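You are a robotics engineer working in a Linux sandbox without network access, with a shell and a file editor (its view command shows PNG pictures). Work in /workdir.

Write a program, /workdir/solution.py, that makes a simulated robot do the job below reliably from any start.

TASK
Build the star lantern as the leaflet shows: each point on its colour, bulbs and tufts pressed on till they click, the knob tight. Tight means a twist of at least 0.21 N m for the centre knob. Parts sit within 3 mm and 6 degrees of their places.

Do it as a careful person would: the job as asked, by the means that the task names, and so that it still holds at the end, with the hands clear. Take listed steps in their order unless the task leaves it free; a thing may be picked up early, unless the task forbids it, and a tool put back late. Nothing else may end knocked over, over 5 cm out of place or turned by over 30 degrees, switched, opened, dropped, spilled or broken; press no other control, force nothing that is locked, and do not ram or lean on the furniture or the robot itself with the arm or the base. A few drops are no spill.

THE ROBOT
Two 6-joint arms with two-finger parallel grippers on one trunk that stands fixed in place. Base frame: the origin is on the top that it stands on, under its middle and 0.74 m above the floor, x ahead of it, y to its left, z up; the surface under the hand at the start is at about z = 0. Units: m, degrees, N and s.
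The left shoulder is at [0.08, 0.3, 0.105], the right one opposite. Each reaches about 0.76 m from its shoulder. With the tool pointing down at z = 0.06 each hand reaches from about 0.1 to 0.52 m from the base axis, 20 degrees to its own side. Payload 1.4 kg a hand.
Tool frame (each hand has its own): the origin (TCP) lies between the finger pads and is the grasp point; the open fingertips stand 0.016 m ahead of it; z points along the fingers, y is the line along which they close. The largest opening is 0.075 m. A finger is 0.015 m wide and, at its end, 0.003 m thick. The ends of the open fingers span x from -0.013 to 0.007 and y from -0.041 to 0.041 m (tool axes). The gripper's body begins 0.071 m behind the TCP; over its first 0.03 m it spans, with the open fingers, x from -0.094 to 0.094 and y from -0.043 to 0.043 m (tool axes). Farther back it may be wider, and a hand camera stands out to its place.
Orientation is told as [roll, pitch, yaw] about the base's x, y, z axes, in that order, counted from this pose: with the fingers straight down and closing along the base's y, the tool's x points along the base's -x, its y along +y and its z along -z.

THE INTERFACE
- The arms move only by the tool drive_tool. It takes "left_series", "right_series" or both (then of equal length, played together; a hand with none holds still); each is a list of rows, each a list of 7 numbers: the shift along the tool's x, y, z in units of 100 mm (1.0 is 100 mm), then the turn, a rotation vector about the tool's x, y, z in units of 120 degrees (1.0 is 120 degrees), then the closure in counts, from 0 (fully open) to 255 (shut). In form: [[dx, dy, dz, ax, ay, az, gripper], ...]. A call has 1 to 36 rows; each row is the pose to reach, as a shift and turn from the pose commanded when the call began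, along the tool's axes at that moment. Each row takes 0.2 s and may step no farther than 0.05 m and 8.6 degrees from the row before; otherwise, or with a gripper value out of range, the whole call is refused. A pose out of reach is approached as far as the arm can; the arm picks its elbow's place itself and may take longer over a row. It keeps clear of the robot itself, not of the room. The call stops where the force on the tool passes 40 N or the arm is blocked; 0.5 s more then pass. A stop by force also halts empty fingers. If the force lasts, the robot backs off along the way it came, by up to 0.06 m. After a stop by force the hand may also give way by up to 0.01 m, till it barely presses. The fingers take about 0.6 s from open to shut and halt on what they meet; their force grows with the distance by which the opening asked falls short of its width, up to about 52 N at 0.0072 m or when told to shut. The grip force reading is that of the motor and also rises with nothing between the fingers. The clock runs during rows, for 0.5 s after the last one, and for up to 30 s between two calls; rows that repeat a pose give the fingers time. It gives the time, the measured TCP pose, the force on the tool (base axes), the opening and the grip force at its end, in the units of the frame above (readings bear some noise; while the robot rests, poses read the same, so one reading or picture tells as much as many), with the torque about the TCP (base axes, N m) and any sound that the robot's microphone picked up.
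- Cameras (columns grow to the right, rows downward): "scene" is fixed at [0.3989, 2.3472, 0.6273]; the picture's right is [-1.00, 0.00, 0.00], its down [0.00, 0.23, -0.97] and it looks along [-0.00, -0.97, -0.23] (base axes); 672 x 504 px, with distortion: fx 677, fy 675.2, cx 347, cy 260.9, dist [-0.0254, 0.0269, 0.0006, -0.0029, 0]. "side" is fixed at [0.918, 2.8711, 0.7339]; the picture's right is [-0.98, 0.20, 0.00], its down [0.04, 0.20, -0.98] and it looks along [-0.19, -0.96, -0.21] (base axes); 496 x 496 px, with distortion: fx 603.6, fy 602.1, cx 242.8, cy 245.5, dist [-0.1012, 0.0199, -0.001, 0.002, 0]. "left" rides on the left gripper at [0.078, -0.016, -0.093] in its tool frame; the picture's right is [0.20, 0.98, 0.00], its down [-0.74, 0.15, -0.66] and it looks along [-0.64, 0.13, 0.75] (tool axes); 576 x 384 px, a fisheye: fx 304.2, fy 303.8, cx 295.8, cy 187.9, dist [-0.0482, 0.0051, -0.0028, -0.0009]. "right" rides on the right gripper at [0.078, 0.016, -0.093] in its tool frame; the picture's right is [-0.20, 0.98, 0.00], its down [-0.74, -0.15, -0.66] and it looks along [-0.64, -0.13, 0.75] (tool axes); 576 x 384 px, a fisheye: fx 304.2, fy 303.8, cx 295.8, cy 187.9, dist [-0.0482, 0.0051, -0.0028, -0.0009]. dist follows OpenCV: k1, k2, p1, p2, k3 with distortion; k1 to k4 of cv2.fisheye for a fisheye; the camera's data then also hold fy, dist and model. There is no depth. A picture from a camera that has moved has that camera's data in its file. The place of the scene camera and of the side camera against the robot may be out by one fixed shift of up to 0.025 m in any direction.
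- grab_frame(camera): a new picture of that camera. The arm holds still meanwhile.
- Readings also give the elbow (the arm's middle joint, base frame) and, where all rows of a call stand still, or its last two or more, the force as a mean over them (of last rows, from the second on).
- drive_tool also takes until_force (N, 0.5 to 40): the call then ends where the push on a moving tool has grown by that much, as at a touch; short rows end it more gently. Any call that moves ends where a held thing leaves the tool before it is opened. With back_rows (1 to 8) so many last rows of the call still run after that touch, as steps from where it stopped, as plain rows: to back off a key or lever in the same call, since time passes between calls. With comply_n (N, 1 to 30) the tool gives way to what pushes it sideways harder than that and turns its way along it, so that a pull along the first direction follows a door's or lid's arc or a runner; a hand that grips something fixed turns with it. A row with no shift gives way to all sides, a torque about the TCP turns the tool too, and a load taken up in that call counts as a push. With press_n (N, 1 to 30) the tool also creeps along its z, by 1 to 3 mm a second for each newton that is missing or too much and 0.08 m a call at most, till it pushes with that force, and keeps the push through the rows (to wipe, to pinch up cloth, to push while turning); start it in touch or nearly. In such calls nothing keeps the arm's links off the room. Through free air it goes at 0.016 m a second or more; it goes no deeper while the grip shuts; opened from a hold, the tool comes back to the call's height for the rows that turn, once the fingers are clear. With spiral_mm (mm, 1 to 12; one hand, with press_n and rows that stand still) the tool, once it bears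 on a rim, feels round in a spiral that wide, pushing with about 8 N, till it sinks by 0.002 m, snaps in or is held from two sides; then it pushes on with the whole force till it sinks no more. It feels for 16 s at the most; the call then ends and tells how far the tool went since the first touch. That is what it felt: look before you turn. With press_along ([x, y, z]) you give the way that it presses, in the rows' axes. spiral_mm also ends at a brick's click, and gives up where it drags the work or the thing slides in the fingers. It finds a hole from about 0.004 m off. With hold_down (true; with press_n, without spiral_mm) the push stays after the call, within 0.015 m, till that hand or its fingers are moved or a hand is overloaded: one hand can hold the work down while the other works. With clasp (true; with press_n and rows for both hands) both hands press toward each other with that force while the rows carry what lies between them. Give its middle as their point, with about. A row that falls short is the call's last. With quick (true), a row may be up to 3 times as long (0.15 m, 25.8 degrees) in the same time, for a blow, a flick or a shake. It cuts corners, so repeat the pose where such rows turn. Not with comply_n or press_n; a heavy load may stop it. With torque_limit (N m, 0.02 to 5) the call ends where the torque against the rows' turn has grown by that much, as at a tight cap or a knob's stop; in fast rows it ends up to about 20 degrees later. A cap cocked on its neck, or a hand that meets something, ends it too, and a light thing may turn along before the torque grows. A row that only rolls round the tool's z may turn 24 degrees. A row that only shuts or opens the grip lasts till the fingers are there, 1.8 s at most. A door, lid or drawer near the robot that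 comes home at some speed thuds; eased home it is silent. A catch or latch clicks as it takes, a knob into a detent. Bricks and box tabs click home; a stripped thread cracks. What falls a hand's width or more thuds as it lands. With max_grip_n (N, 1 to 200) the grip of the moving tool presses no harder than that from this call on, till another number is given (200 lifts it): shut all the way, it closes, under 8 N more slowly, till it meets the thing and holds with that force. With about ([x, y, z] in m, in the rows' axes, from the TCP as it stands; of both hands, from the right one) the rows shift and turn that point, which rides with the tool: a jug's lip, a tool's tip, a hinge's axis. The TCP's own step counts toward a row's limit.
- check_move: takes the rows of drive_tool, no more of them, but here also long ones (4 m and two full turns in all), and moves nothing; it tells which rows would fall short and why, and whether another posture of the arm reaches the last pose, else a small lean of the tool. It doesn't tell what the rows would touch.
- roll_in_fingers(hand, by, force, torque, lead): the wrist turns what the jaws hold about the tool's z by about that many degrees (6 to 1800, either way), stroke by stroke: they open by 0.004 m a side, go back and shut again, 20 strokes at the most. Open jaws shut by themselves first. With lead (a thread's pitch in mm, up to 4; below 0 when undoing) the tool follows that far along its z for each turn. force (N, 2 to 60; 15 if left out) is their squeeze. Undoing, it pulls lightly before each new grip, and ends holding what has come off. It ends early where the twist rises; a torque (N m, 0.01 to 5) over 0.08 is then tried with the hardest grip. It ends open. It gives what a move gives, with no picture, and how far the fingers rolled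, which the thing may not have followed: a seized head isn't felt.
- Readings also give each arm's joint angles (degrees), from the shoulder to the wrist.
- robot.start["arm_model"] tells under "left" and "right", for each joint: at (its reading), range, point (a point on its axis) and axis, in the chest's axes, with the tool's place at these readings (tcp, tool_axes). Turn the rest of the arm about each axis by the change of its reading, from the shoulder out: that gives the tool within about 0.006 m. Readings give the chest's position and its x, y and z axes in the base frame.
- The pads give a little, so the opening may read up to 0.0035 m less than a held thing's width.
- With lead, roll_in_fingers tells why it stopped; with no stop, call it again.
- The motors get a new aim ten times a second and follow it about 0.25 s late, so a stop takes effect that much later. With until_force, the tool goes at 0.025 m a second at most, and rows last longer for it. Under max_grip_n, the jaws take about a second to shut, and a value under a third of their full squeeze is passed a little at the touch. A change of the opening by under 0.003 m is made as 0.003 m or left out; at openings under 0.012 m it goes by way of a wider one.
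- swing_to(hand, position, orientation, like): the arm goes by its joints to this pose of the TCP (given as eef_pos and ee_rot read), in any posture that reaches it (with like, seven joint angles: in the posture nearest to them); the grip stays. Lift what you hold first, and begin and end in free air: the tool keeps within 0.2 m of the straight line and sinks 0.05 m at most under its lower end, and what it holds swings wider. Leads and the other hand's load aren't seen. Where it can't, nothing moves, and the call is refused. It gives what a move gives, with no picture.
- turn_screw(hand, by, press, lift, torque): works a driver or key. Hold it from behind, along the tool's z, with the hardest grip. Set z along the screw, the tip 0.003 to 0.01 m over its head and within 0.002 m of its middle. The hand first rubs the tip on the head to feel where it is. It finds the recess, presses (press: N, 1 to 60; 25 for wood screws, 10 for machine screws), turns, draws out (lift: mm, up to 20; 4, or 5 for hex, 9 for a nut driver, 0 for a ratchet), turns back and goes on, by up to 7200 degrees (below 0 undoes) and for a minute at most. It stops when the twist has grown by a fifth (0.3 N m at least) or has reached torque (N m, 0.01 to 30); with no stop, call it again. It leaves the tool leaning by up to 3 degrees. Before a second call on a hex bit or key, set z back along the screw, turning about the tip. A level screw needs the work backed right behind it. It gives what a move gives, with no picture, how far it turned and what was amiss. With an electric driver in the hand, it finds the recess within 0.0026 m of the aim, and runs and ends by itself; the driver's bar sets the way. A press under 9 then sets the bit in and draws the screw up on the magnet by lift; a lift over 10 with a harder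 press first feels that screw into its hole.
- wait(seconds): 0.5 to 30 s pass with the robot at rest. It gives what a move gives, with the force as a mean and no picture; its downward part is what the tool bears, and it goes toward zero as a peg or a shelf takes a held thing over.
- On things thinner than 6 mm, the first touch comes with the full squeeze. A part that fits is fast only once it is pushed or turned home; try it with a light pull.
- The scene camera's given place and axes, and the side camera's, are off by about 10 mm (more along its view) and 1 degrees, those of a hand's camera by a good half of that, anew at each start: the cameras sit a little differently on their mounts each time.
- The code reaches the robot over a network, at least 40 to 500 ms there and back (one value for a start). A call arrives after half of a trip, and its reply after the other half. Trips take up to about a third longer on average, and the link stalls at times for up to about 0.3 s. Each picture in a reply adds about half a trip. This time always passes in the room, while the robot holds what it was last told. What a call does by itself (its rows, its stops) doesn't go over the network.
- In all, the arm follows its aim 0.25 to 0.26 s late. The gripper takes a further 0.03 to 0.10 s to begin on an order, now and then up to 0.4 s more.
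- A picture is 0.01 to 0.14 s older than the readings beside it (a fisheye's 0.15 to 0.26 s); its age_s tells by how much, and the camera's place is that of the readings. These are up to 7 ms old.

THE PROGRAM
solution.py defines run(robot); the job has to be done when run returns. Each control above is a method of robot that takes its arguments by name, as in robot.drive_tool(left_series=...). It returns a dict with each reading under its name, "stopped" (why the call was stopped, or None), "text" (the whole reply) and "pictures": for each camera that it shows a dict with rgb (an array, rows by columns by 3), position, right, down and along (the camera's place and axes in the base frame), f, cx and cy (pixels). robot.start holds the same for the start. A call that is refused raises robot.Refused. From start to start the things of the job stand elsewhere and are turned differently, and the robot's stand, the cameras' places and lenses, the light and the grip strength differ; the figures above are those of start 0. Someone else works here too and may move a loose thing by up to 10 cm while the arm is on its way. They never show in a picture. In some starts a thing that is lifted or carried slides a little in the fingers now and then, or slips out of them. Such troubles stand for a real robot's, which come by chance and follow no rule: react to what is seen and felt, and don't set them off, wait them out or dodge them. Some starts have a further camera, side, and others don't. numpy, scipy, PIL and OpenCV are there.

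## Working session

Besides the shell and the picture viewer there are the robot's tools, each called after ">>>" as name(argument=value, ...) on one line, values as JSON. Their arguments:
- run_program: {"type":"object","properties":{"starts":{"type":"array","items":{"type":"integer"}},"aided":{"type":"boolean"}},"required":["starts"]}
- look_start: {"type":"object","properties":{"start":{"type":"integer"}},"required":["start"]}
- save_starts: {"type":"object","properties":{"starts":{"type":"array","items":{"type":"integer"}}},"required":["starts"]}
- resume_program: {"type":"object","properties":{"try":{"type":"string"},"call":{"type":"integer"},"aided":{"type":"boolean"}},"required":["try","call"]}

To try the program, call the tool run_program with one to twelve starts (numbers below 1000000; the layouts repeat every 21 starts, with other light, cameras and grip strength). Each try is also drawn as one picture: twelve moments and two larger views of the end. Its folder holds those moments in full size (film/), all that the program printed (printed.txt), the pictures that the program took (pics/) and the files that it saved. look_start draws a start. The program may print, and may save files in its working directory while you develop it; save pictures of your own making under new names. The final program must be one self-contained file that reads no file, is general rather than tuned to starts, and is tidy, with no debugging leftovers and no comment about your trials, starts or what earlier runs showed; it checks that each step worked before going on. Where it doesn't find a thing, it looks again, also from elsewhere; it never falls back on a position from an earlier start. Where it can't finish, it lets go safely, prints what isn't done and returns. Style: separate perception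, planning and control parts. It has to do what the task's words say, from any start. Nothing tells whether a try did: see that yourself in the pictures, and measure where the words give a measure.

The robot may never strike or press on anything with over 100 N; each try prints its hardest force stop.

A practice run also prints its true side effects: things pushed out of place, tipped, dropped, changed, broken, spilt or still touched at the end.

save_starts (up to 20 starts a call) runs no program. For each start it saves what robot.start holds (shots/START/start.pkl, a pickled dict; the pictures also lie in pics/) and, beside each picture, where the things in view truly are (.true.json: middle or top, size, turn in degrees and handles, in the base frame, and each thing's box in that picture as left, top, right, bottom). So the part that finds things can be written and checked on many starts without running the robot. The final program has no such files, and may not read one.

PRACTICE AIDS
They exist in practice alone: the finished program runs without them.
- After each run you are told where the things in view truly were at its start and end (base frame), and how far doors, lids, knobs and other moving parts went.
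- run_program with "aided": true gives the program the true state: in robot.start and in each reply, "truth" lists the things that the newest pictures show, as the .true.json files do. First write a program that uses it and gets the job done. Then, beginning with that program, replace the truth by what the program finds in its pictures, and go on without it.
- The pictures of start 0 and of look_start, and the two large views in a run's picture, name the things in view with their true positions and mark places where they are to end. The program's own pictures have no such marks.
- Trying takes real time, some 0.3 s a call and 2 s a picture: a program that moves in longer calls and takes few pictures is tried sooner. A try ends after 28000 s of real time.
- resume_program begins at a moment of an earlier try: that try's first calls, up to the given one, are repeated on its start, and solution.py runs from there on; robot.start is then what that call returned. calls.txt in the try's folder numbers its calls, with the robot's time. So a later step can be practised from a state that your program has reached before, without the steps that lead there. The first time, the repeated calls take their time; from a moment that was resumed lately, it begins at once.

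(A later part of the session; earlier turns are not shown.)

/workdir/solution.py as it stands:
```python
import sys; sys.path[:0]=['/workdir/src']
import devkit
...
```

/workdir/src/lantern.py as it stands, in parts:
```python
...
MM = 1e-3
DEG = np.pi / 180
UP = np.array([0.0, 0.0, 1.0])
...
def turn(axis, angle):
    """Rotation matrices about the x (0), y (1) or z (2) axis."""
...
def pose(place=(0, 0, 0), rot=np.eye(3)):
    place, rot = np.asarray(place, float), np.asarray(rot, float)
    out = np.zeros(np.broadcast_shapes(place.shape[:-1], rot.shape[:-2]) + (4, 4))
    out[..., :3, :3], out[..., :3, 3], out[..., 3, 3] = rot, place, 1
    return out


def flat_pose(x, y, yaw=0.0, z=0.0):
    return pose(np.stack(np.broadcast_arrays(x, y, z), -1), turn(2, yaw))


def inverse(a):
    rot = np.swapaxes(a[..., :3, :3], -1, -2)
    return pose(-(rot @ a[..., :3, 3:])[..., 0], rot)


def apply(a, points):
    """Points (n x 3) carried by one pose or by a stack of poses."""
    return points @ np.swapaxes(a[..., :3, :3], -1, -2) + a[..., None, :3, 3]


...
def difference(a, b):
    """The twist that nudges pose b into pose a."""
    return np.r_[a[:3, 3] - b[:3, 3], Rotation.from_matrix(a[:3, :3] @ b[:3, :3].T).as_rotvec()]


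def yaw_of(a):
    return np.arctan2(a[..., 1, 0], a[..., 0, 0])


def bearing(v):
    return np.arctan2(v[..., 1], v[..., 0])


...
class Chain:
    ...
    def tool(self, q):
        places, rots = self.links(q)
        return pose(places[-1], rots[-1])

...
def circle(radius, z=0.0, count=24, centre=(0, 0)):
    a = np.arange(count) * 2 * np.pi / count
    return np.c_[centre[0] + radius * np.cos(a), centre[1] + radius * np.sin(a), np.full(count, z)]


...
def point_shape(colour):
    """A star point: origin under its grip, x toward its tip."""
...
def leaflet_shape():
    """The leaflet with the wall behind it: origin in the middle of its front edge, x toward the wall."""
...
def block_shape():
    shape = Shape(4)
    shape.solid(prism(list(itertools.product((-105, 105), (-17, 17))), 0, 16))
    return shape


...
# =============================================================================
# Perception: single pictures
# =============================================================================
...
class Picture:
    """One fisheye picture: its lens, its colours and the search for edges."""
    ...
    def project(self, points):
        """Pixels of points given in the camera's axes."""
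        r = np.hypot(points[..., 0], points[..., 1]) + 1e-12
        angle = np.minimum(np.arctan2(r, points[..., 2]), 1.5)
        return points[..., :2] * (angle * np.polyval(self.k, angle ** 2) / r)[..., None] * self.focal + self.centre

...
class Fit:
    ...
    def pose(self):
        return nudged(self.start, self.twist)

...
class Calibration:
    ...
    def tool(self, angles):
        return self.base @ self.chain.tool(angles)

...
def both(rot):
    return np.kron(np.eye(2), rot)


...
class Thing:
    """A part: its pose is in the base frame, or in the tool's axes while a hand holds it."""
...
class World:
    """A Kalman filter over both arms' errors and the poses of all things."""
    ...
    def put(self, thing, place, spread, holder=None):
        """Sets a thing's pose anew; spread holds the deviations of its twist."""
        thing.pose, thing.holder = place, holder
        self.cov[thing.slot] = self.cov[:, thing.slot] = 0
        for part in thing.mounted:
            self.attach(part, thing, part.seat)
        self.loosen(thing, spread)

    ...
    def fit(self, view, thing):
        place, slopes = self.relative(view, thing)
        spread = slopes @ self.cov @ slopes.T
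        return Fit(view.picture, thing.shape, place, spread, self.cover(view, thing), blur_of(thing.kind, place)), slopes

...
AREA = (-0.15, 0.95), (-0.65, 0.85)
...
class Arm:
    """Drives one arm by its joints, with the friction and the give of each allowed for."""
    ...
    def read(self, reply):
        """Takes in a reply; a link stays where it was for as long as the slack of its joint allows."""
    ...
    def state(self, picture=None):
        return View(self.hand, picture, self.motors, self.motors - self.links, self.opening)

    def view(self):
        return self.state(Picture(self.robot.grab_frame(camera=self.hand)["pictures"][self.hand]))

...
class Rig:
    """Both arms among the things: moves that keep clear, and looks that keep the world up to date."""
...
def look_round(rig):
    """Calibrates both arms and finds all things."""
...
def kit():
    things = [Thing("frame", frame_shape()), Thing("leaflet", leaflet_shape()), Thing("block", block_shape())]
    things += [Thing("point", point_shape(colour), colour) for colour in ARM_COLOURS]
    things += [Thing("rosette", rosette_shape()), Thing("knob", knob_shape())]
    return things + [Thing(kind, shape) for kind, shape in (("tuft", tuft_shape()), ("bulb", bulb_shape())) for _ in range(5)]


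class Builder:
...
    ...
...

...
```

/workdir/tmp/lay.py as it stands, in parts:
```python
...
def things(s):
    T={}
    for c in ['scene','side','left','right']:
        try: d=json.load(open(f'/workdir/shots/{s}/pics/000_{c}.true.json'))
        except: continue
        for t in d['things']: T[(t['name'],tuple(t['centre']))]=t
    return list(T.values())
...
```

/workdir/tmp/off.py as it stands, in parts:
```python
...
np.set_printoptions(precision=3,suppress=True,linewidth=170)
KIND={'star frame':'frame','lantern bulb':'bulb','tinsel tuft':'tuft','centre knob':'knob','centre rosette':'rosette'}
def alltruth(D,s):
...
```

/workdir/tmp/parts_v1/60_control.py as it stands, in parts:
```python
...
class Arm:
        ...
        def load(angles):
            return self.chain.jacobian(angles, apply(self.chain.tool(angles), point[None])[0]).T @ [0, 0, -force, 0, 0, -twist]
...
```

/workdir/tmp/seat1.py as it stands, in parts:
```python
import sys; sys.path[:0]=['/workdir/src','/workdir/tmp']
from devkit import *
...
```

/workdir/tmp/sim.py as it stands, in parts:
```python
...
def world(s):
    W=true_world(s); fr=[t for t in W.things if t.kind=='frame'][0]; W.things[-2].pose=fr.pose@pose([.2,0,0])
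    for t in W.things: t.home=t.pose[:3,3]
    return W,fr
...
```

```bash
        """How far a part lies from a seat on the frame: sideways, upward and in its turn."""
        off = inverse(self.frame.pose @ seat) @ (arm.tool @ thing.pose if thing.holder else thing.pose)
        log_seat(arm, thing, self.frame.pose @ seat)
        return np.hypot(*off[:2, 3]), off[2, 3], lean_of(off) if thing.shape.round else np.linalg.norm(difference(off, pose())[3:])

    def enter(self, arm, thing, seat, aside):
        """Lets a held part down on its seat, aiming aside of it; returns whether it goes in."""
        def over(height):
            return shifted(self.frame.pose @ seat @ inverse(thing.pose), aside + UP * height * MM)

        for rim, tolerance in RIMS[thing.kind]:
            arm.line(over(rim + 5))
            if self.off_seat(arm, thing, seat)[1] > (rim + 15) * MM:
                return False
            self.line_up(arm, lambda: thing.pose[:3, 3], lambda: over(rim - 1), tolerance * MM,
                         [self.frame, thing], not thing.shape.round)
        tip = thing.pose[:3, 3]
        arm.dip(arm.aim(tip, over(rim - 3))[1])
        log_seat(arm, thing, self.frame.pose @ seat, "dipped")
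        arm.follow(np.linspace(arm.angles, arm.aim(tip, over(0)), 4)[1:])
        arm.push(tip, over(0), 4)
        sideways, height, _ = self.off_seat(arm, thing, seat)
        if height < -0.004 or sideways > 0.008:
            raise Trouble(f"the {thing.name} has come down beside its seat")
        if thing.kind == "knob":
            self.stroke(arm, (arm.tool @ thing.pose)[:3, 3], 45 * DEG, 6)
            return self.stays_down(arm)
        if abs(height - rim * MM) < 0.0045 and thing.shape.round:
            self.world.touch(arm.state(), thing, self.frame, height - rim * MM)
        return height < min(0.005, rim * MM / 2)

    @staticmethod
    def stays_down(arm):
        """Whether what the hand grips holds against a light pull."""
        arm.rest()
        start = arm.tool
        arm.line(shifted(start, UP * 0.011))
        risen = arm.tool[2, 3] - start[2, 3]
        log("risen", risen * 1000)
        arm.line(start)
        return risen < 0.005

    def click(self, arm, thing, seat, clicks):
        """Presses a part ever harder till the microphone has counted more than so many clicks."""
        tip, goal = thing.pose[:3, 3], self.frame.pose @ seat @ inverse(thing.pose)
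        for force in CLICK_FORCES:
            if arm.clicks > clicks:
                break
            arm.push(tip, goal, force, max_grip_n=max(GRIPS[thing.kind][2], 1.35 * force))
            log("pressed", force, arm.clicks - clicks, arm.reply[arm.hand + "_wrist_force"])
        arm.push(tip, goal, 3)
        if arm.clicks == clicks:
            raise Trouble(f"the {thing.name} does not click")

    def mount(self, arm, thing, seat):
        """Sets a held part on a seat of the frame, makes it fast as its kind needs, and lets go."""
        self.rig.hover(arm, shifted(self.frame.pose @ seat @ inverse(thing.pose), UP * (RIMS[thing.kind][0][0] + 5) * MM))
        self.rig.check(arm, self.frame, thing)
        axes, clicks = turn(2, bearing(arm.tool[:3, 1]) - np.pi / 2)[:, :2], arm.clicks
        if not any(self.enter(arm, thing, seat, axes @ trial * MM) for trial in TRIALS):
            raise Trouble(f"the {thing.name} does not go on its seat")
        if thing.kind in ("bulb", "tuft"):
            self.click(arm, thing, seat, clicks)
        arm.rest()
        self.world.loosen(self.frame, NUDGE)
        if thing.kind in ("point", "rosette"):
            self.world.put(thing, arm.tool @ thing.pose, SET_SPREAD)
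            seen = self.release(arm, thing)
            sideways, height, turned = self.off_seat(arm, thing, seat)
            log("released", seen)
            if sideways > 0.003 or abs(height) > 0.0035 or turned > 5 * DEG:
                raise Trouble(f"the {thing.name} sits askew")
            self.world.attach(thing, self.frame, seat)
        else:
            self.off_seat(arm, thing, seat)
            self.world.attach(thing, self.frame, shifted(seat, UP * 0.006 * (thing.kind == "knob")))
            self.release(arm, thing)

    @staticmethod
    def stroke(arm, centre, angle, press):
        """Turns the hand clockwise about the upright axis through centre, pressing down there."""
        start = arm.tool
        turns = -np.linspace(0, angle, int(angle / (5 * DEG)) + 2)[1:]
        path = arm.calibration.solve(pose(centre, turn(2, turns)) @ pose(-centre) @ start)[0]
        arm.follow(path, 3, arm.pressing(apply(inverse(start), centre[None])[0], press))

    def turn_knob(self, arm, knob, sweep, twists):
        """Turns the gripped knob by sweep or till it is tight, noting its twists; returns the angle and whether it is."""
        turned = 0.0
        while True:
            resistance = twists[-1] - np.median(twists) if len(twists) > 4 else 0.0
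            if turned > sweep - 4 * DEG or (turned and resistance > TIGHT):
                return turned, resistance > TIGHT
            step, press = (8 * DEG, 14) if resistance > SNUG else (25 * DEG, 8)
            step = min(step, sweep - turned)
            self.stroke(arm, knob.pose[:3, 3], step, press)
            twists.append(arm.twist_about(knob.pose[:3, 3]))
            turned += step

    def tighten(self, arm, knob, pitch, heading, sweep, twists):
        """Screws the knob down stroke by stroke; twists holds what the wrist has felt of it so far."""
        def at(angle, height):
            return pose(knob.pose[:3, 3] + UP * height) @ grip_pose("knob", angle, pitch)

        arm.closure = closure_for(approach_opening("knob"))
        self.rig.hover(arm, at(heading, 0.025))
        self.rig.check(arm, self.frame, knob)
        arm.line(at(heading, 0.006))
        for _ in range(int(2700 * DEG / sweep)):
            self.world.loosen(self.frame, NUDGE)
            self.line_up(arm, lambda: PAD, lambda: at(heading, 0), 0.001, [self.frame, knob])
            arm.dip(arm.aim(PAD, at(heading, 0.002))[1])
            self.close_on(arm, knob)
            count = len(twists)  # dev
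            turned, tight = self.turn_knob(arm, knob, sweep, twists)
            log("knob", round(turned / DEG), (inverse(self.frame.pose) @ knob.pose)[:3, 3] * 1000, yaw_of(self.frame.pose) / DEG, np.array(twists[count:]))
            lowered = shifted(knob.seat, -UP * THREAD_PITCH * turned / (2 * np.pi))
            self.world.attach(knob, self.frame, max(lowered, SEATS["knob"][0], key=lambda seat: seat[2, 3]))
            arm.rest()
            if tight:
                self.world.loosen(knob, np.r_[0, 0, 2 * MM, 0, 0, 0])
                if self.release(arm, knob) and self.off_seat(arm, knob, SEATS["knob"][0])[1] > 0.003:
                    raise Trouble("the knob binds before it is down")
                return
            arm.fingers(approach_opening("knob"))
            arm.follow(arm.calibration.solve(np.array([at(angle, 0.006) for angle in heading - np.linspace(turned, 0, 30)[1:]]))[0])
        raise Trouble("the knob does not get tight")

    def back_off(self, arm):
        """Lifts the hand clear after a trouble; returns the part that has slipped out of it, if any."""
        thing = self.rig.held(arm)
        with suppress(Trouble):
            arm.rest()
            if thing is None and arm.closure == CLOSURES[0]:
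                arm.fingers(arm.opening + 0.016)
            arm.rise(np.clip(0.13 - arm.tool[2, 3], 0.005, 0.07))
        return thing if thing and not self.grips(arm, thing) else None
EOF
cat > parts/70_task.py <<'EOF'


# =============================================================================
# The job
# =============================================================================

STEPS = (["bulb"] * 5 + [f"{colour} point" for colour in ("yellow", "red", "white", "blue", "green")]
         + ["rosette", "knob", "tightening"] + ["tuft"] * 5)
TRIES = 10


def kit():
    things = [Thing("frame", frame_shape()), Thing("leaflet", leaflet_shape()), Thing("block", block_shape())]
    things += [Thing("point", point_shape(colour), colour) for colour in ARM_COLOURS]
    things += [Thing("rosette", rosette_shape()), Thing("knob", knob_shape())]
    return things + [Thing(kind, shape) for kind, shape in (("tuft", tuft_shape()), ("bulb", bulb_shape())) for _ in range(5)]


class Builder:
    """Takes the leaflet's steps in their order, and each again after a trouble."""

    def __init__(self, rig):
        self.rig, self.world, self.frame, self.hands = rig, rig.world, rig.frame, Hands(rig)
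        self.steps, self.twists = list(STEPS), []
        self.part = self.seat = self.transfer = None
        self.failed, self.last_seen = [], {}

    def loose(self, name):
        return [thing for thing in self.world.things if thing.name == name and thing not in self.frame.mounted]

    def free_seats(self, name):
        used = [part.seat[:2, 3] for part in self.frame.mounted if part.name == name]
        return [seat for seat in SEATS[name] if all(np.linalg.norm(seat[:2, 3] - other) > 0.01 for other in used)]

    def choose(self, name):
        """The loose part of this name that is the easiest to mount next, and its seat."""
        parts, seats = [thing for thing in self.loose(name) if thing.pose is not None], self.free_seats(name)

        def costs(thing, place):
            return np.array([grip_costs(room, thing.kind, place).min(1) for room in self.rig.rooms_for(thing).values()])

        sources = np.array([costs(part, part.pose) for part in parts])
        targets = np.array([costs(parts[0], self.frame.pose @ seat) for seat in seats])
        table = (sources[:, None] + targets).min((2, 3)).clip(None, 50)
        order = min(itertools.permutations(range(len(seats)), len(parts)), key=lambda o: (table[range(len(o)), o] ** 2).sum())
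        first = table[range(len(order)), order].argmin()
        return parts[first], seats[order[first]]

    def locate(self, name):
        """Looks for the frame and for the loose parts of a name, if they are not known."""
        for kind in dict.fromkeys(("frame", name)):
            things = self.loose(kind)
            unknown = [thing for thing in things if thing.pose is None]
            if unknown and (kind in self.last_seen or unknown == things):
                look_for(self.rig, unknown, self.last_seen.pop(kind, None))

    def fetch(self, name):
        self.part, self.seat = self.choose(name)
        self.transfer = plan_transfer(self.world, self.rig.rooms_for(self.part), self.part, self.frame.pose @ self.seat, self.failed)
        if self.transfer is None:
            raise Trouble(f"the {name} is out of reach")
        arm = self.rig.arms[self.transfer.hand]
        log("==", name, arm.hand, "cost", round(self.transfer.cost, 1), "pitch", round(self.transfer.pitch / DEG), self.part.pose[:2, 3], "" if self.transfer.staging is None else self.transfer.staging[:2, 3])
        self.rig.park(self.rig.other(arm))
        self.hands.pick(arm, self.part, self.transfer.grip)

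    def deliver(self):
        """Takes the held part to its seat; to the table instead if it is to be gripped anew."""
        part, staging = self.part, self.transfer.staging
        arm = self.rig.arms[part.holder]
        self.rig.park(self.rig.other(arm))
        target = self.frame.pose @ self.seat if staging is None else staging
        place = easiest_turn(self.rig.rooms_for(part)[arm.hand], part, target, staging is None)
        if place is None or self.failed.count(self.transfer) > 1 + (part.kind == "bulb"):
            self.put_away(arm, part)
        elif staging is None:
            self.hands.mount(arm, part, inverse(self.frame.pose) @ place)
        else:
            self.hands.set_down(arm, part, place)

    def put_away(self, arm, part):
        place = easiest_spot(self.world, self.rig.rooms_for(part)[arm.hand], part)
        if place is None:
            raise Trouble(f"there is no place to put the {part.name} down")
        self.hands.set_down(arm, part, place)

    def tighten(self):
        knob = next(part for part in self.frame.mounted if part.kind == "knob")
        stroke = plan_stroke(self.rig.rooms_for(knob), knob)
        if stroke is None:
            raise Trouble("no hand can turn the knob")
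        arm = self.rig.arms[stroke[0]]
        log("== tighten", arm.hand, np.array(stroke[1:]) / DEG)
        self.rig.park(self.rig.other(arm))
        self.hands.tighten(arm, knob, *stroke[1:], self.twists)

    def recover(self, trouble):
        """Gets the hands clear and gives up the places of things that have gone."""
        log("!! TROUBLE", trouble)
        gone = [trouble.thing] if isinstance(trouble, Missing) else []
        if not gone and self.transfer:
            self.failed.append(self.transfer)
        for arm in self.rig.arms.values():
            if np.abs(arm.angles - PARKED).max() > 8 * DEG:
                gone += filter(None, [self.hands.back_off(arm)])
        for thing in gone:
            self.last_seen[thing.name] = (self.rig.arms[thing.holder].tool if thing.holder else thing.pose)[:3, 3]
            for other in self.loose(thing.name) if thing.kind == "bulb" and not thing.holder else [thing]:
                self.world.forget(other)

    def take_step(self, name):
        left = len(self.loose(name))
        self.failed, self.transfer = [], None
        for _ in range(TRIES):
            try:
                self.locate(name)
                if name == "tightening":
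                    return self.tighten()
                if not (self.part and self.part.holder):
                    self.fetch(name)
                self.deliver()
            except Trouble as trouble:
                self.recover(trouble)
            if len(self.loose(name)) < left:
                return None
        raise Trouble(f"the {name} fails again and again")

    def build(self):
        while self.steps:
            self.take_step(self.steps[0])
            self.steps.pop(0)
            log_step(self)

    def let_go(self):
        """Puts down what a hand still holds and takes both hands away from the work."""
        for arm in self.rig.arms.values():
            with suppress(Trouble, self.rig.robot.Refused):
                if self.rig.held(arm):
                    self.put_away(arm, self.rig.held(arm))
            with suppress(Trouble, self.rig.robot.Refused):
                self.rig.park(arm)


def run(robot):
    builder = Builder(Rig(robot, World(kit())))
    try:
        look_round(builder.rig)
        builder.build()
    except (Trouble, robot.Refused) as trouble:
        print(f"Giving up: {trouble}. Not done: {', '.join(builder.steps)}.")
    else:
        print("The lantern is built.")
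    finally:
        builder.let_go()
EOF
python - <<'EOF'
s=open('/workdir/parts/20_shapes.py').read()
s=s.replace('''POINT = [(80.8, 0)''','''def around(angle, radius, height):
    """A place on the frame, facing outward."""
    return pose(rot=turn(2, angle * DEG)) @ pose(np.array([radius, 0, height]) * MM)


SEATS = {"bulb": [around(72 * k, SOCKET_AT, 14) for k in range(5)],
         "tuft": [around(72 * k + 36, STUD_AT, 11.5) for k in range(5)],
         "rosette": [around(0, 0, 53.8)], "knob": [around(0, 0, 70.8)],
         **{f"{colour} point": [around(72 * k, SOCKET_AT, 6)] for k, colour in enumerate(ARM_COLOURS)}}
POINT = [(80.8, 0)''')
open('/workdir/parts/20_shapes.py','w').write(s)
EOF
cat > build.py <<'EOF'
import glob,sys,re
src=''.join(open(f).read() for f in sorted(glob.glob('/workdir/parts/[0-9]*.py')))
open('/workdir/src/lantern.py','w').write(src)
final=''.join(l for l in src.splitlines(True) if not re.match(r'\s*log(_\w+)?\(',l) and not l.rstrip().endswith('# dev'))
compile(final,'final','exec'); open('/workdir/src/final.py','w').write(final)
if 'final' in sys.argv: open('/workdir/solution.py','w').write(final)
if 'dev' in sys.argv: open('/workdir/solution.py','w').write("import sys; sys.path[:0]=['/workdir/src']\nimport devkit\ndef run(robot): devkit.main(robot,devkit.whole)\n")
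EOF
python build.py dev; python -m pyflakes src/final.py 2>&1 | head; sed -n 1,40p tmp/lay.py | cut -c1-160; cat shots/0/pics/*left.true.json 2>/dev/null | head -c 700
```

```text
python3.13: No module named pyflakes
import json, numpy as np, cv2, sys
sys.path.insert(0,'tmp')
from m import sheet
def things(s):
    T={}
    for c in ['scene','side','left','right']:
        try: d=json.load(open(f'/workdir/shots/{s}/pics/000_{c}.true.json'))
        except: continue
        for t in d['things']: T[(t['name'],tuple(t['centre']))]=t
    return list(T.values())
if __name__=='__main__':
  ims=[]
  for s in range(21):
    im=np.full((330,380,3),120,np.uint8)
    def P(x,y): return (int(190+50-y*330),int(300-x*330))
    for sy in(.3,-.3):
        cv2.circle(im,P(0.06,sy),10,(0,0,0),-1); cv2.circle(im,P(0.08,sy),int(.55*330),(90,90,90),1)
    cv2.circle(im,P(0,0),8,(0,0,0),-1)
    for t in things(s):
        x,y,_=t['centre'];n=t['name']
        col={'red':(0,0,255),'yel':(0,255,255),'gre':(0,200,0),'blu':(255,0,0),'whi':(255,255,255),'sta':(200,200,200),'lan':(200,255,255),'tin':(0,160,220),'ce
        r=int(t['size'][0]/2*330)
        if 'point' in n: r=int(0.035*330)
        cv2.circle(im,P(x,y),r,col,1 if n=='star frame' else -1)
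        a=np.radians(t['yaw'])
        if 'star' in n: cv2.line(im,P(x,y),P(x+.07*np.cos(a),y+.07*np.sin(a)),col,2)
    cv2.putText(im,str(s),(5,20),0,.7,(0,0,0),2); cv2.rectangle(im,(0,0),(379,329),(0,0,0))
    ims.append(im)
    print(s,[(t['name'][:3],t['centre'][:2],t['yaw']) for t in things(s) if 'star' in t['name'] or 'cen' in t['name']])
  cv2.imwrite('tmp/lay.png',sheet(ims,5))
{"time_s": 0.0, "things": [{"name": "star frame", "centre": [0.471, 0.162, 0.039], "size": [0.299, 0.301, 0.079], "yaw": -129.0, "tilt": 0, "foot_top_z": [-0.001, 0.078], "box": [17, -70, 327, 236]}, {"name": "red star point", "centre": [0.639, 0.358, 0.032], "size": [0.126, 0.079, 0.063], "yaw": 45.0, "tilt": 0, "foot_top_z": [0.0, 0.063], "box": [272, 233, 341, 304]}, {"name": "yellow star point", "centre": [0.35, -0.033, 0.032], "size": [0.126, 0.079, 0.063], "yaw": -42.0, "tilt": 0, "foot_top_z": [0.0, 0.063], "box": [-11, -43, 57, 67]}, {"name": "green star point", "centre": [0.718, 0.282, 0.032], "size": [0.126, 0.079, 0.063], "yaw": 49.0, "tilt": 0, "foot_top_z": [0.0, 0.063], "box": 
```

```bash
cd /workdir && df -h . | tail -1 && du -sh runs && ls -la runs/022_start0/ck693.pkl && cp src/devkit.py tmp/devkit_v1.py && cat > src/devkit.py <<'EOF'
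import sys,os,pickle,time,traceback; sys.path[:0]=['/workdir/tmp','/workdir/src']
from lantern import *
import lantern, lay
np.set_printoptions(precision=2,suppress=True,linewidth=190)
KIND={'star frame':'frame','lantern bulb':'bulb','tinsel tuft':'tuft','centre knob':'knob','centre rosette':'rosette'}
SHOW6=np.array([1000]*3+[1/DEG]*3)
def start_no(): return int(os.getcwd().split('start')[-1].split('_')[0])
def tpose(t):
    a=np.radians(t['yaw']); c=np.array(t['centre']); n=t['name']
    if n=='star frame': return flat_pose(c[0],c[1],a+np.pi/2)@pose([-.0065,0,0])
    P=flat_pose(c[0],c[1],a,max(t['foot_top_z'][0],0))
    return P@pose([-.0191,0,0]) if 'point' in n else P
def true_things(s):
    out=[]
    for t in lay.things(s%21):
        n=t['name']
        if 'point' in n: c=n.split()[0]; th=Thing('point',point_shape(c),c)
        elif n in KIND: th=Thing(KIND[n],globals()[KIND[n]+'_shape']())
        else: continue
        th.true=tpose(t); out.append(th)
    return out
def true_world(s):
    T=true_things(s); W=World(T+[Thing('leaflet',leaflet_shape()),Thing('block',block_shape())])
    for t in T: W.put(t,t.true,np.array([1,1,.2,.002*1000,.002*1000,10*(not t.shape.round)])*MM)
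    fr=[t for t in T if t.kind=='frame'][0]; W.put(W.things[-2],fr.true@pose([.19,0,0]),np.zeros(6))
    b=np.array([t.true[:3,3] for t in T if t.kind=='bulb']).reshape(-1,3)
    if len(b)>1: d=b[0]-b[1]; W.put(W.things[-1],flat_pose(*b.mean(0)[:2],bearing(d)),np.zeros(6))
    return W
VERB=[2]; RAW=[]; QUIET=[0]; CALLS=[0]
def _v(self):
    r=self.robot.grab_frame(camera=self.hand); d=r["pictures"][self.hand]; v=self.state(Picture(d))
    v.no=CALLS[0]; RAW.append((self.hand,d,v.motors,v.lag,v.opening)); v.raw=RAW[-1]; del RAW[:-3]; watch(r.get('truth')); return v
Arm.view=_v
TRUTH={}
def watch(truth):
    if isinstance(truth,dict): truth=truth.get('things',[])
    for t in truth or []:
        n=t['name']; c=np.array(t['centre']); old=TRUTH.setdefault(n,[])
        if all(np.linalg.norm(c-o)>.008 for o in old):
            if old and (t['foot_top_z'][0]<.008 or t['tilt']>12) and (len(old)>=5 or n.split()[1] not in('bulb','tuft')): print('   TRUTH',n,t['centre'],t['yaw'],'tilt',t['tilt'],t['foot_top_z'])
            old.append(c)
def compare(W,s):
    T=true_things(s); fr=W.things[0]; A=[t for t in T if t.kind=='frame'][0].true@inverse(fr.pose); out=[]
    for t in W.things:
        if t.kind in('frame','block'): continue
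        if t.pose is None: out.append(t.name+' MISSING'); continue
        if t.kind=='leaflet': rel=inverse(fr.pose)@t.pose; out.append(f'leaflet {rel[:2,3]} {yaw_of(rel)/DEG:.0f}'); continue
        e=min([np.linalg.norm((A@t.pose-u.true)[:2,3])*1000 for u in T if u.name==t.name]+[999]); out.append(f'{t.name[:4]} {e:.0f}')
    print('SURVEY',', '.join(out))
def log(*a,level=1):
    if level<=VERB[0]: print(' '*2*level+' '.join(f'{x:.2f}' if isinstance(x,float) and abs(x)>.1 else f'{x:.4f}' if isinstance(x,float) else str(x) for x in a),f'@{CALLS[0]}' if str(a[0])[:2] in('==','!!') else '')
def log_seat(arm,thing,seat,tag='seat'):
    p=arm.tool@thing.pose if thing.holder else thing.pose; R=turn(2,bearing(arm.tool[:3,1])-np.pi/2); d=difference(p,seat)
    print(f'  {tag} {thing.kind}',both(R.T)@d*SHOW6*[1,1,1,1,1,not thing.shape.round])
class Counting:
    def __init__(s,robot): s._r=robot; s.start=robot.start; s.Refused=robot.Refused
    def __getattr__(s,k):
        f=getattr(s._r,k)
        def g(**kw):
            CALLS[0]+=1; r=f(**kw)
            for l in r['text'].splitlines():
                if l.startswith('heard'): print('   ',l,f'@{CALLS[0]}')
            return r
        return g
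def checkpoint(B):
    rig=B.rig; rb=rig.robot; rig.robot=None
    for a in rig.arms.values(): a.robot=None
    for v in rig.samples.values(): v.picture.__dict__.pop('colours',None); v.picture.image=v.picture.image[:,:,:1].astype(np.uint8); v.raw=None
    pickle.dump((B,CALLS[0]),open(f'ck{CALLS[0]}.pkl','wb')); rig.robot=rb
    for a in rig.arms.values(): a.robot=rb
    print(f'checkpoint {CALLS[0]} left {len(B.steps)} cpu {time.process_time():.0f}')
def restore(robot,path):
    B,CALLS[0]=pickle.load(open(path,'rb')); B.rig.robot=rb=Counting(robot)
    for a in B.rig.arms.values(): a.robot=rb
    return B
def begin(robot):
    if robot.start['t']>0: return restore(robot,open('/workdir/tmp/resume.txt').read().strip())
    B=Builder(Rig(Counting(robot),World(kit()))); look_round(B.rig); compare(B.world,start_no()); checkpoint(B); return B
def overlay(view,fit,text):
    im=cv2.resize(np.asarray(view.raw[1]['rgb'])[:,:,::-1],None,fx=3,fy=3,interpolation=cv2.INTER_CUBIC)
    px=getattr(fit,'pixels',view.picture.project(apply(fit.pose,fit.shape.corners)))
    for u in px: cv2.circle(im,(int((u[0]*3+1)*16),int((u[1]*3+1)*16)),20,(255,0,255),-1,cv2.LINE_AA,4)
    c=(px.min(0)+px.max(0))/2*3; h=max(np.ptp(px,axis=0).max()*3*.7,110); M=np.array([[-190/h,0,190+c[0]*190/h],[0,-190/h,190+c[1]*190/h]])
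    im=cv2.warpAffine(cv2.GaussianBlur(im,(0,0),max(h/500,.3)),M,(380,380)); cv2.putText(im,text,(3,14),0,.45,(0,255,255),1); return im
SHOW=[lambda thing,fit: not fit.good]
def log_fit(world,view,thing,fit):
    if QUIET[0]: return
    if VERB[0]>=2 or not fit.good: print(f'   fit #{view.no} {thing.name} good{int(fit.good)} m{fit.match:.2f} t{fit.tint:.2f} n{fit.count}',fit.twist*SHOW6)
    n=f'{view.no:04d}_{thing.name.replace(" ","")}'
    if not fit.good: pickle.dump((world,view.raw,world.things.index(thing)),open(f'case_{n}.pkl','wb'))
    if SHOW[0](thing,fit): cv2.imwrite(f'fit_{n}.png',overlay(view,fit,f'{view.no} {thing.name} m{fit.match:.2f} t{fit.tint:.2f} n{fit.count}'))
_find=lantern.find
def _f(world,views,things,area=AREA):
    QUIET[0]=1; miss=[t for t in things if t.pose is None]; r=_find(world,views,things,area); QUIET[0]=0
    if miss: print('   find',things[0].name,len(views),'views',[t.pose[:2,3] for t in miss if t.pose is not None] if area is not AREA else '',r)
    return r
lantern.find=_f; lantern.log=log; lantern.log_fit=log_fit; lantern.log_seat=log_seat; lantern.log_step=checkpoint
def whole(robot):
    B=begin(robot)
    try: B.build(); print('DONE')
    except (Trouble,robot.Refused) as e: print('GIVE UP',e,B.steps)
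    B.let_go()
def main(robot,body):
    out=sys.stdout; sys.stdout=open('log.txt','w',buffering=1)
    try: body(robot)
    except Exception: traceback.print_exc(file=sys.stdout); print(traceback.format_exc()[-300:],file=out)
    sys.stdout=out
EOF
cat > tmp/sum.py <<'EOF'
import sys,glob,re,os
for pat in sys.argv[1:]:
  for d in sorted(glob.glob(f'/workdir/runs/{pat}*')):
    if not os.path.exists(d+'/log.txt'): continue
    L=open(d+'/log.txt').read().splitlines(); print('#####',os.path.basename(d)); cur=''; out=[]
    bad={}
    for l in L:
        s=l.strip()
        if s.startswith('=='): cur=s
        elif s.startswith('dipped'): bad[cur]=bad.get(cur,0)+1
        if re.match(r'!!|TRUTH|SHORT|GIVE|DONE|SURVEY|Traceback|\w*Error|slide\? True|heard: (?!snap)|risen',s) or (s.startswith('STOP') and 'blocked' not in s): print('  ',s[:210], ('<'+cur[3:16]+'>') if s[:2] in('!!','sl','ST','he') else '')
    print('   retries:',[(k[3:14],k.split('@')[-1],v) for k,v in bad.items() if v>1],'bad fits',sum('good0' in l for l in L),'/',sum('fit #' in l for l in L),'forces',[int(L[i].split()[1]) for i in range(len(L)) if re.match(r'\s*pressed \d+ 1',L[i])],[l for l in L if l.startswith('checkpoint')][-1:])
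EOF
rm -f runs/0{16,17,18,19,20,21,22}_*/ck*.pkl runs/0*/case_*.pkl; python build.py dev; python -c "
import sys; sys.path[:0]=['src']
import devkit"
```

```text
/dev/vda        252G  3.1G   79G   4% /
1.5G	runs
-rw-r--r-- 1 agent agent 18629492 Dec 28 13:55 runs/022_start0/ck693.pkl
```

>>> run_program(starts=[2,5], aided=true)

```text
start 2: the program ran to its end; ended at 165 s after 70 calls; force stops 1, the hardest at 40 N; side effects: parol leaflet is still touched; picture: runs/027_start2/film.png
truly, at the start (base frame, m): star frame middle [0.475, 0.17, 0.039], turned -130.0 degrees; red star point middle [0.644, 0.362, 0.032], turned 40.0 degrees; yellow star point middle [0.36, -0.051, 0.032], turned -39.0 degrees; green star point middle [0.744, 0.295, 0.032], turned 54.0 degrees; blue star point middle [0.546, 0.474, 0.032], turned 44.0 degrees; white star point middle [0.299, -0.149, 0.032], turned -41.0 degrees; centre rosette middle [0.217, -0.249, 0.009], turned -120.0 degrees; lantern bulb middle [0.211, 0.133, 0.022], turned -159.0 degrees; lantern bulb middle [0.172, 0.118, 0.022], turned -159.0 degrees; lantern bulb middle [0.133, 0.103, 0.022], turned -159.0 degrees; lantern bulb middle [0.094, 0.087, 0.022], turned -159.0 degrees; lantern bulb middle [0.055, 0.072, 0.022], turned -159.0 degrees; tinsel tuft middle [0.272, 0.061, 0.014], turned -153.0 degrees; tinsel tuft middle [0.245, 0.004, 0.014], turned -136.0 degrees; tinsel tuft middle [0.193, -0.019, 0.014], turned -122.0 degrees; tinsel tuft middle [0.233, -0.064, 0.014], turned -99.0 degrees
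truly, at the end (base frame, m): star frame middle [0.475, 0.17, 0.039], turned -130.0 degrees; red star point middle [0.644, 0.362, 0.032], turned 40.0 degrees; yellow star point middle [0.36, -0.051, 0.032], turned -39.0 degrees; green star point middle [0.744, 0.295, 0.032], turned 54.0 degrees; blue star point middle [0.546, 0.474, 0.032], turned 44.0 degrees; white star point middle [0.299, -0.149, 0.032], turned -41.0 degrees; centre rosette middle [0.217, -0.249, 0.009], turned -120.0 degrees; lantern bulb middle [0.211, 0.133, 0.022], turned -159.0 degrees; lantern bulb middle [0.172, 0.118, 0.022], turned -159.0 degrees; lantern bulb middle [0.133, 0.103, 0.022], turned -159.0 degrees; lantern bulb middle [0.094, 0.087, 0.022], turned -159.0 degrees; lantern bulb middle [0.055, 0.072, 0.022], turned -159.0 degrees; tinsel tuft middle [0.272, 0.061, 0.014], turned -153.0 degrees; tinsel tuft middle [0.245, 0.004, 0.014], turned -136.0 degrees; tinsel tuft middle [0.193, -0.019, 0.014], turned -122.0 degrees; tinsel tuft middle [0.233, -0.064, 0.014], turned -99.0 degrees
^^^^^^^^^^^^^^^^^^^^^^^^^^^^^^
  File "/workdir/src/lantern.py", line 1470, in drive
    raise Trouble(reply["stopped"])
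lantern.Trouble: stopped in row 13 (right hand): the force on the tool passed its limit at 40 N (the readings are from after the stop); the commanded pose is now the measured one

start 5: the program ran to its end; ended at 1139 s after 605 calls; force stops 0; side effects: parol white is still touched; picture: runs/027_start5/film.png
truly, at the start (base frame, m): star frame middle [0.36, 0.282, 0.039], turned -91.0 degrees; red star point middle [0.341, 0.603, 0.032], turned 78.0 degrees; yellow star point middle [0.466, 0.063, 0.032], turned -3.0 degrees; green star point middle [0.456, 0.603, 0.032], turned 98.0 degrees; blue star point middle [0.195, 0.527, 0.032], turned 103.0 degrees; white star point middle [0.518, -0.057, 0.032], turned 2.0 degrees; centre rosette middle [0.397, -0.169, 0.009], turned -98.0 degrees; lantern bulb middle [0.157, 0.079, 0.022], turned -109.0 degrees; lantern bulb middle [0.143, 0.04, 0.022], turned -109.0 degrees; lantern bulb middle [0.129, 0.0, 0.022], turned -109.0 degrees; lantern bulb middle [0.115, -0.04, 0.022], turned -109.0 degrees; tinsel tuft middle [0.264, 0.081, 0.014], turned -95.0 degrees; tinsel tuft middle [0.358, 0.092, 0.014], turned -112.0 degrees; tinsel tuft middle [0.387, -0.046, 0.014], turned -99.0 degrees; tinsel tuft middle [0.269, 0.033, 0.014], turned -87.0 degrees; tinsel tuft middle [0.216, -0.012, 0.014], turned -124.0 degrees
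truly, at the end (base frame, m): star frame middle [0.361, 0.281, 0.039], turned -92.0 degrees; red star point middle [0.44, 0.279, 0.038], turned -2.0 degrees; yellow star point middle [0.378, 0.2, 0.038], turned -74.0 degrees; green star point middle [0.456, 0.603, 0.032], turned 98.0 degrees; blue star point middle [0.195, 0.527, 0.032], turned 103.0 degrees; white star point middle [0.254, 0.31, 0.217], turned 46.0 degrees; centre rosette middle [0.397, -0.169, 0.009], turned -98.0 degrees; lantern bulb middle [0.3, 0.244, 0.03], turned -60.0 degrees; lantern bulb middle [0.377, 0.344, 0.03], turned -24.0 degrees; lantern bulb middle [0.302, 0.322, 0.03], turned 3.0 degrees; tinsel tuft middle [0.264, 0.081, 0.014], turned -95.0 degrees; tinsel tuft middle [0.358, 0.092, 0.014], turned -112.0 degrees; tinsel tuft middle [0.387, -0.046, 0.014], turned -99.0 degrees; tinsel tuft middle [0.269, 0.033, 0.014], turned -87.0 degrees; tinsel tuft middle [0.216, -0.012, 0.014], turned -124.0 degrees; centre knob middle [0.247, -0.073, 0.011], turned -76.0 degrees
```

```bash
cd /workdir; python tmp/sum.py 027
```

```text
##### 027_start2
   STOP stopped in row 13 (right hand): the force on the tool passed its limit at 40 N (the readings are from after the stop); the commanded pose is now the measured one <>
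   Traceback (most recent call last): 
   retries: [] bad fits 0 / 10 forces [] []
##### 027_start5
   SURVEY red  3, whit 3, blue 2, gree 3, yell 3, rose 5, knob 999, tuft 2, tuft 2, tuft 1, tuft 3, tuft 4, bulb 3, bulb 2, bulb 3, bulb 423, bulb 42 
   !! TROUBLE the bulb is not where it was @142 <bulb left cos>
   !! TROUBLE the bulb is not where it was @256 <bulb left cos>
   !! TROUBLE the bulb is not where it was @350 <bulb left cos>
   TRUTH yellow star point [0.379, 0.201, 0.038] -74.0 tilt 0 [0.006, 0.069] 
   !! TROUBLE the frame is not where it was @524 <white point l>
   TRUTH white star point [0.369, 0.293, 0.153] 174.0 tilt 71 [0.073, 0.232] 
   !! TROUBLE the frame is not where it was @532 <white point l>
   TRUTH white star point [0.303, 0.223, 0.152] -145.0 tilt 85 [0.084, 0.219] 
   !! TROUBLE the frame is not where it was @540 <white point l>
   TRUTH white star point [0.375, 0.26, 0.167] 130.0 tilt 44 [0.096, 0.239] 
   !! TROUBLE the frame is not where it was @548 <white point l>
   TRUTH white star point [0.313, 0.265, 0.166] 140.0 tilt 70 [0.087, 0.245] 
   !! TROUBLE the frame is not where it was @556 <white point l>
   TRUTH white star point [0.467, 0.271, 0.141] -22.0 tilt 86 [0.072, 0.211] 
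   !! TROUBLE the frame is not where it was @564 <white point l>
   TRUTH white star point [0.401, 0.296, 0.156] 162.0 tilt 69 [0.079, 0.234] 
   !! TROUBLE the frame is not where it was @572 <white point l>
   TRUTH white star point [0.345, 0.331, 0.153] -173.0 tilt 83 [0.076, 0.229] 
   !! TROUBLE the frame is not where it was @580 <white point l>
   TRUTH white star point [0.398, 0.286, 0.168] 150.0 tilt 60 [0.09, 0.246] 
   !! TROUBLE the frame is not where it was @588 <white point l>
   TRUTH white star point [0.361, 0.264, 0.162] 132.0 tilt 68 [0.091, 0.233] 
   !! TROUBLE the frame is not where it was @596 <white point l>
   GIVE UP the white point fails again and again ['white point', 'blue point', 'green point', 'rosette', 'knob', 'tightening', 'tuft', 'tuft', 'tuft', 'tuft', 'tuft'] 
   retries: [] bad fits 26 / 186 forces [22, 22, 27, 27, 27] ['checkpoint 500 left 11 cpu 92']
```

```bash
cd /workdir && cat runs/027_start2/log.txt | cut -c1-170 | head -60; tail -5 runs/027_start2/calls.txt | cut -c1-200; ls runs/027_start2/pics/*.png | wc -l
```

```text
   find frame 1 views  False
   find frame 1 views  True
   find leaflet 1 views  False
   find leaflet 1 views  False
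   find leaflet 1 views  False
   find leaflet 1 views  False
   find leaflet 1 views  False
   find leaflet 1 views  False
   find leaflet 1 views  False
   find leaflet 1 views  False
   find leaflet 1 views  False
   find leaflet 1 views  False
   find leaflet 1 views  False
   find leaflet 1 views  False
   find leaflet 1 views  False
   find leaflet 1 views  False
   fit #30 frame good1 m0.88 t0.99 n1007 [-0.01 -3.12  1.61  0.55 -0.82 -0.08]
   fit #32 frame good1 m0.92 t0.99 n946 [ 1.63 -2.05 -2.49  0.42  0.16  0.27]
   fit #34 frame good1 m0.87 t0.99 n979 [ 0.79 -1.39 -0.95  0.05  0.04  0.11]
   fit #37 frame good1 m0.91 t0.99 n887 [-0.65  0.23 -0.91 -0.02 -0.1   0.03]
   fit #40 frame good1 m0.92 t0.99 n809 [-0.54 -0.09 -0.46  0.08  0.02 -0.06]
   fit #43 frame good1 m0.85 t0.96 n927 [18.68 -6.48 -3.99 -0.88  2.18  2.73]
   fit #45 frame good1 m0.91 t0.99 n947 [ 0.42 -0.76 -1.06  0.23  0.24  0.04]
   fit #47 frame good1 m0.91 t0.96 n934 [ 2.22  1.42  2.02 -0.21  0.21  0.13]
   fit #49 frame good1 m0.88 t0.97 n1039 [-0.24 -1.84  0.41 -0.19 -0.08  0.4 ]
   fit #51 frame good1 m0.86 t0.95 n1023 [ 0.53  0.27 -0.12  0.01  0.03  0.02]
  STOP stopped in row 13 (right hand): the force on the tool passed its limit at 40 N (the readings are from after the stop); the commanded pose is now the measured one 
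Traceback (most recent call last):
  File "/workdir/src/devkit.py", line 105, in main
    try: body(robot)
         ~~~~^^^^^^^
  File "/workdir/src/devkit.py", line 99, in whole
    B=begin(robot)
  File "/workdir/src/devkit.py", line 78, in begin
    B=Builder(Rig(Counting(robot),World(kit()))); look_round(B.rig); compare(B.world,start_no()); checkpoint(B); return B
                                                  ~~~~~~~~~~^^^^^^^
  File "/workdir/src/lantern.py", line 1733, in look_round
    survey.find_small(parts, arms, (9, 5, 5, 5, 5))
    ~~~~~~~~~~~~~~~~~^^^^^^^^^^^^^^^^^^^^^^^^^^^^^^
  File "/workdir/src/lantern.py", line 1689, in find_small
    self.explore(arms)
    ~~~~~~~~~~~~^^^^^^
  File "/workdir/src/lantern.py", line 1673, in explore
    self.rig.go(arm, choices, SEARCH_FLOOR)
    ~~~~~~~~~~~^^^^^^^^^^^^^^^^^^^^^^^^^^^^
  File "/workdir/src/lantern.py", line 1597, in go
    arm.travel(route)
    ~~~~~~~~~~^^^^^^^
  File "/workdir/src/lantern.py", line 1496, in travel
    self.follow(path)
    ~~~~~~~~~~~^^^^^^
  File "/workdir/src/lantern.py", line 1492, in follow
    self.drive(commands + commands[-1:] * hold)
    ~~~~~~~~~~^^^^^^^^^^^^^^^^^^^^^^^^^^^^^^^^^
  File "/workdir/src/lantern.py", line 1470, in drive
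    raise Trouble(reply["stopped"])
lantern.Trouble: stopped in row 13 (right hand): the force on the tool passed its limit at 40 N (the readings are from after the stop); the commanded pose is now the meas
66 156.4 s grab_frame
67 160.1 s drive_tool
68 160.2 s grab_frame
69 163.7 s drive_tool
70 164.5 s swing_to
36
```

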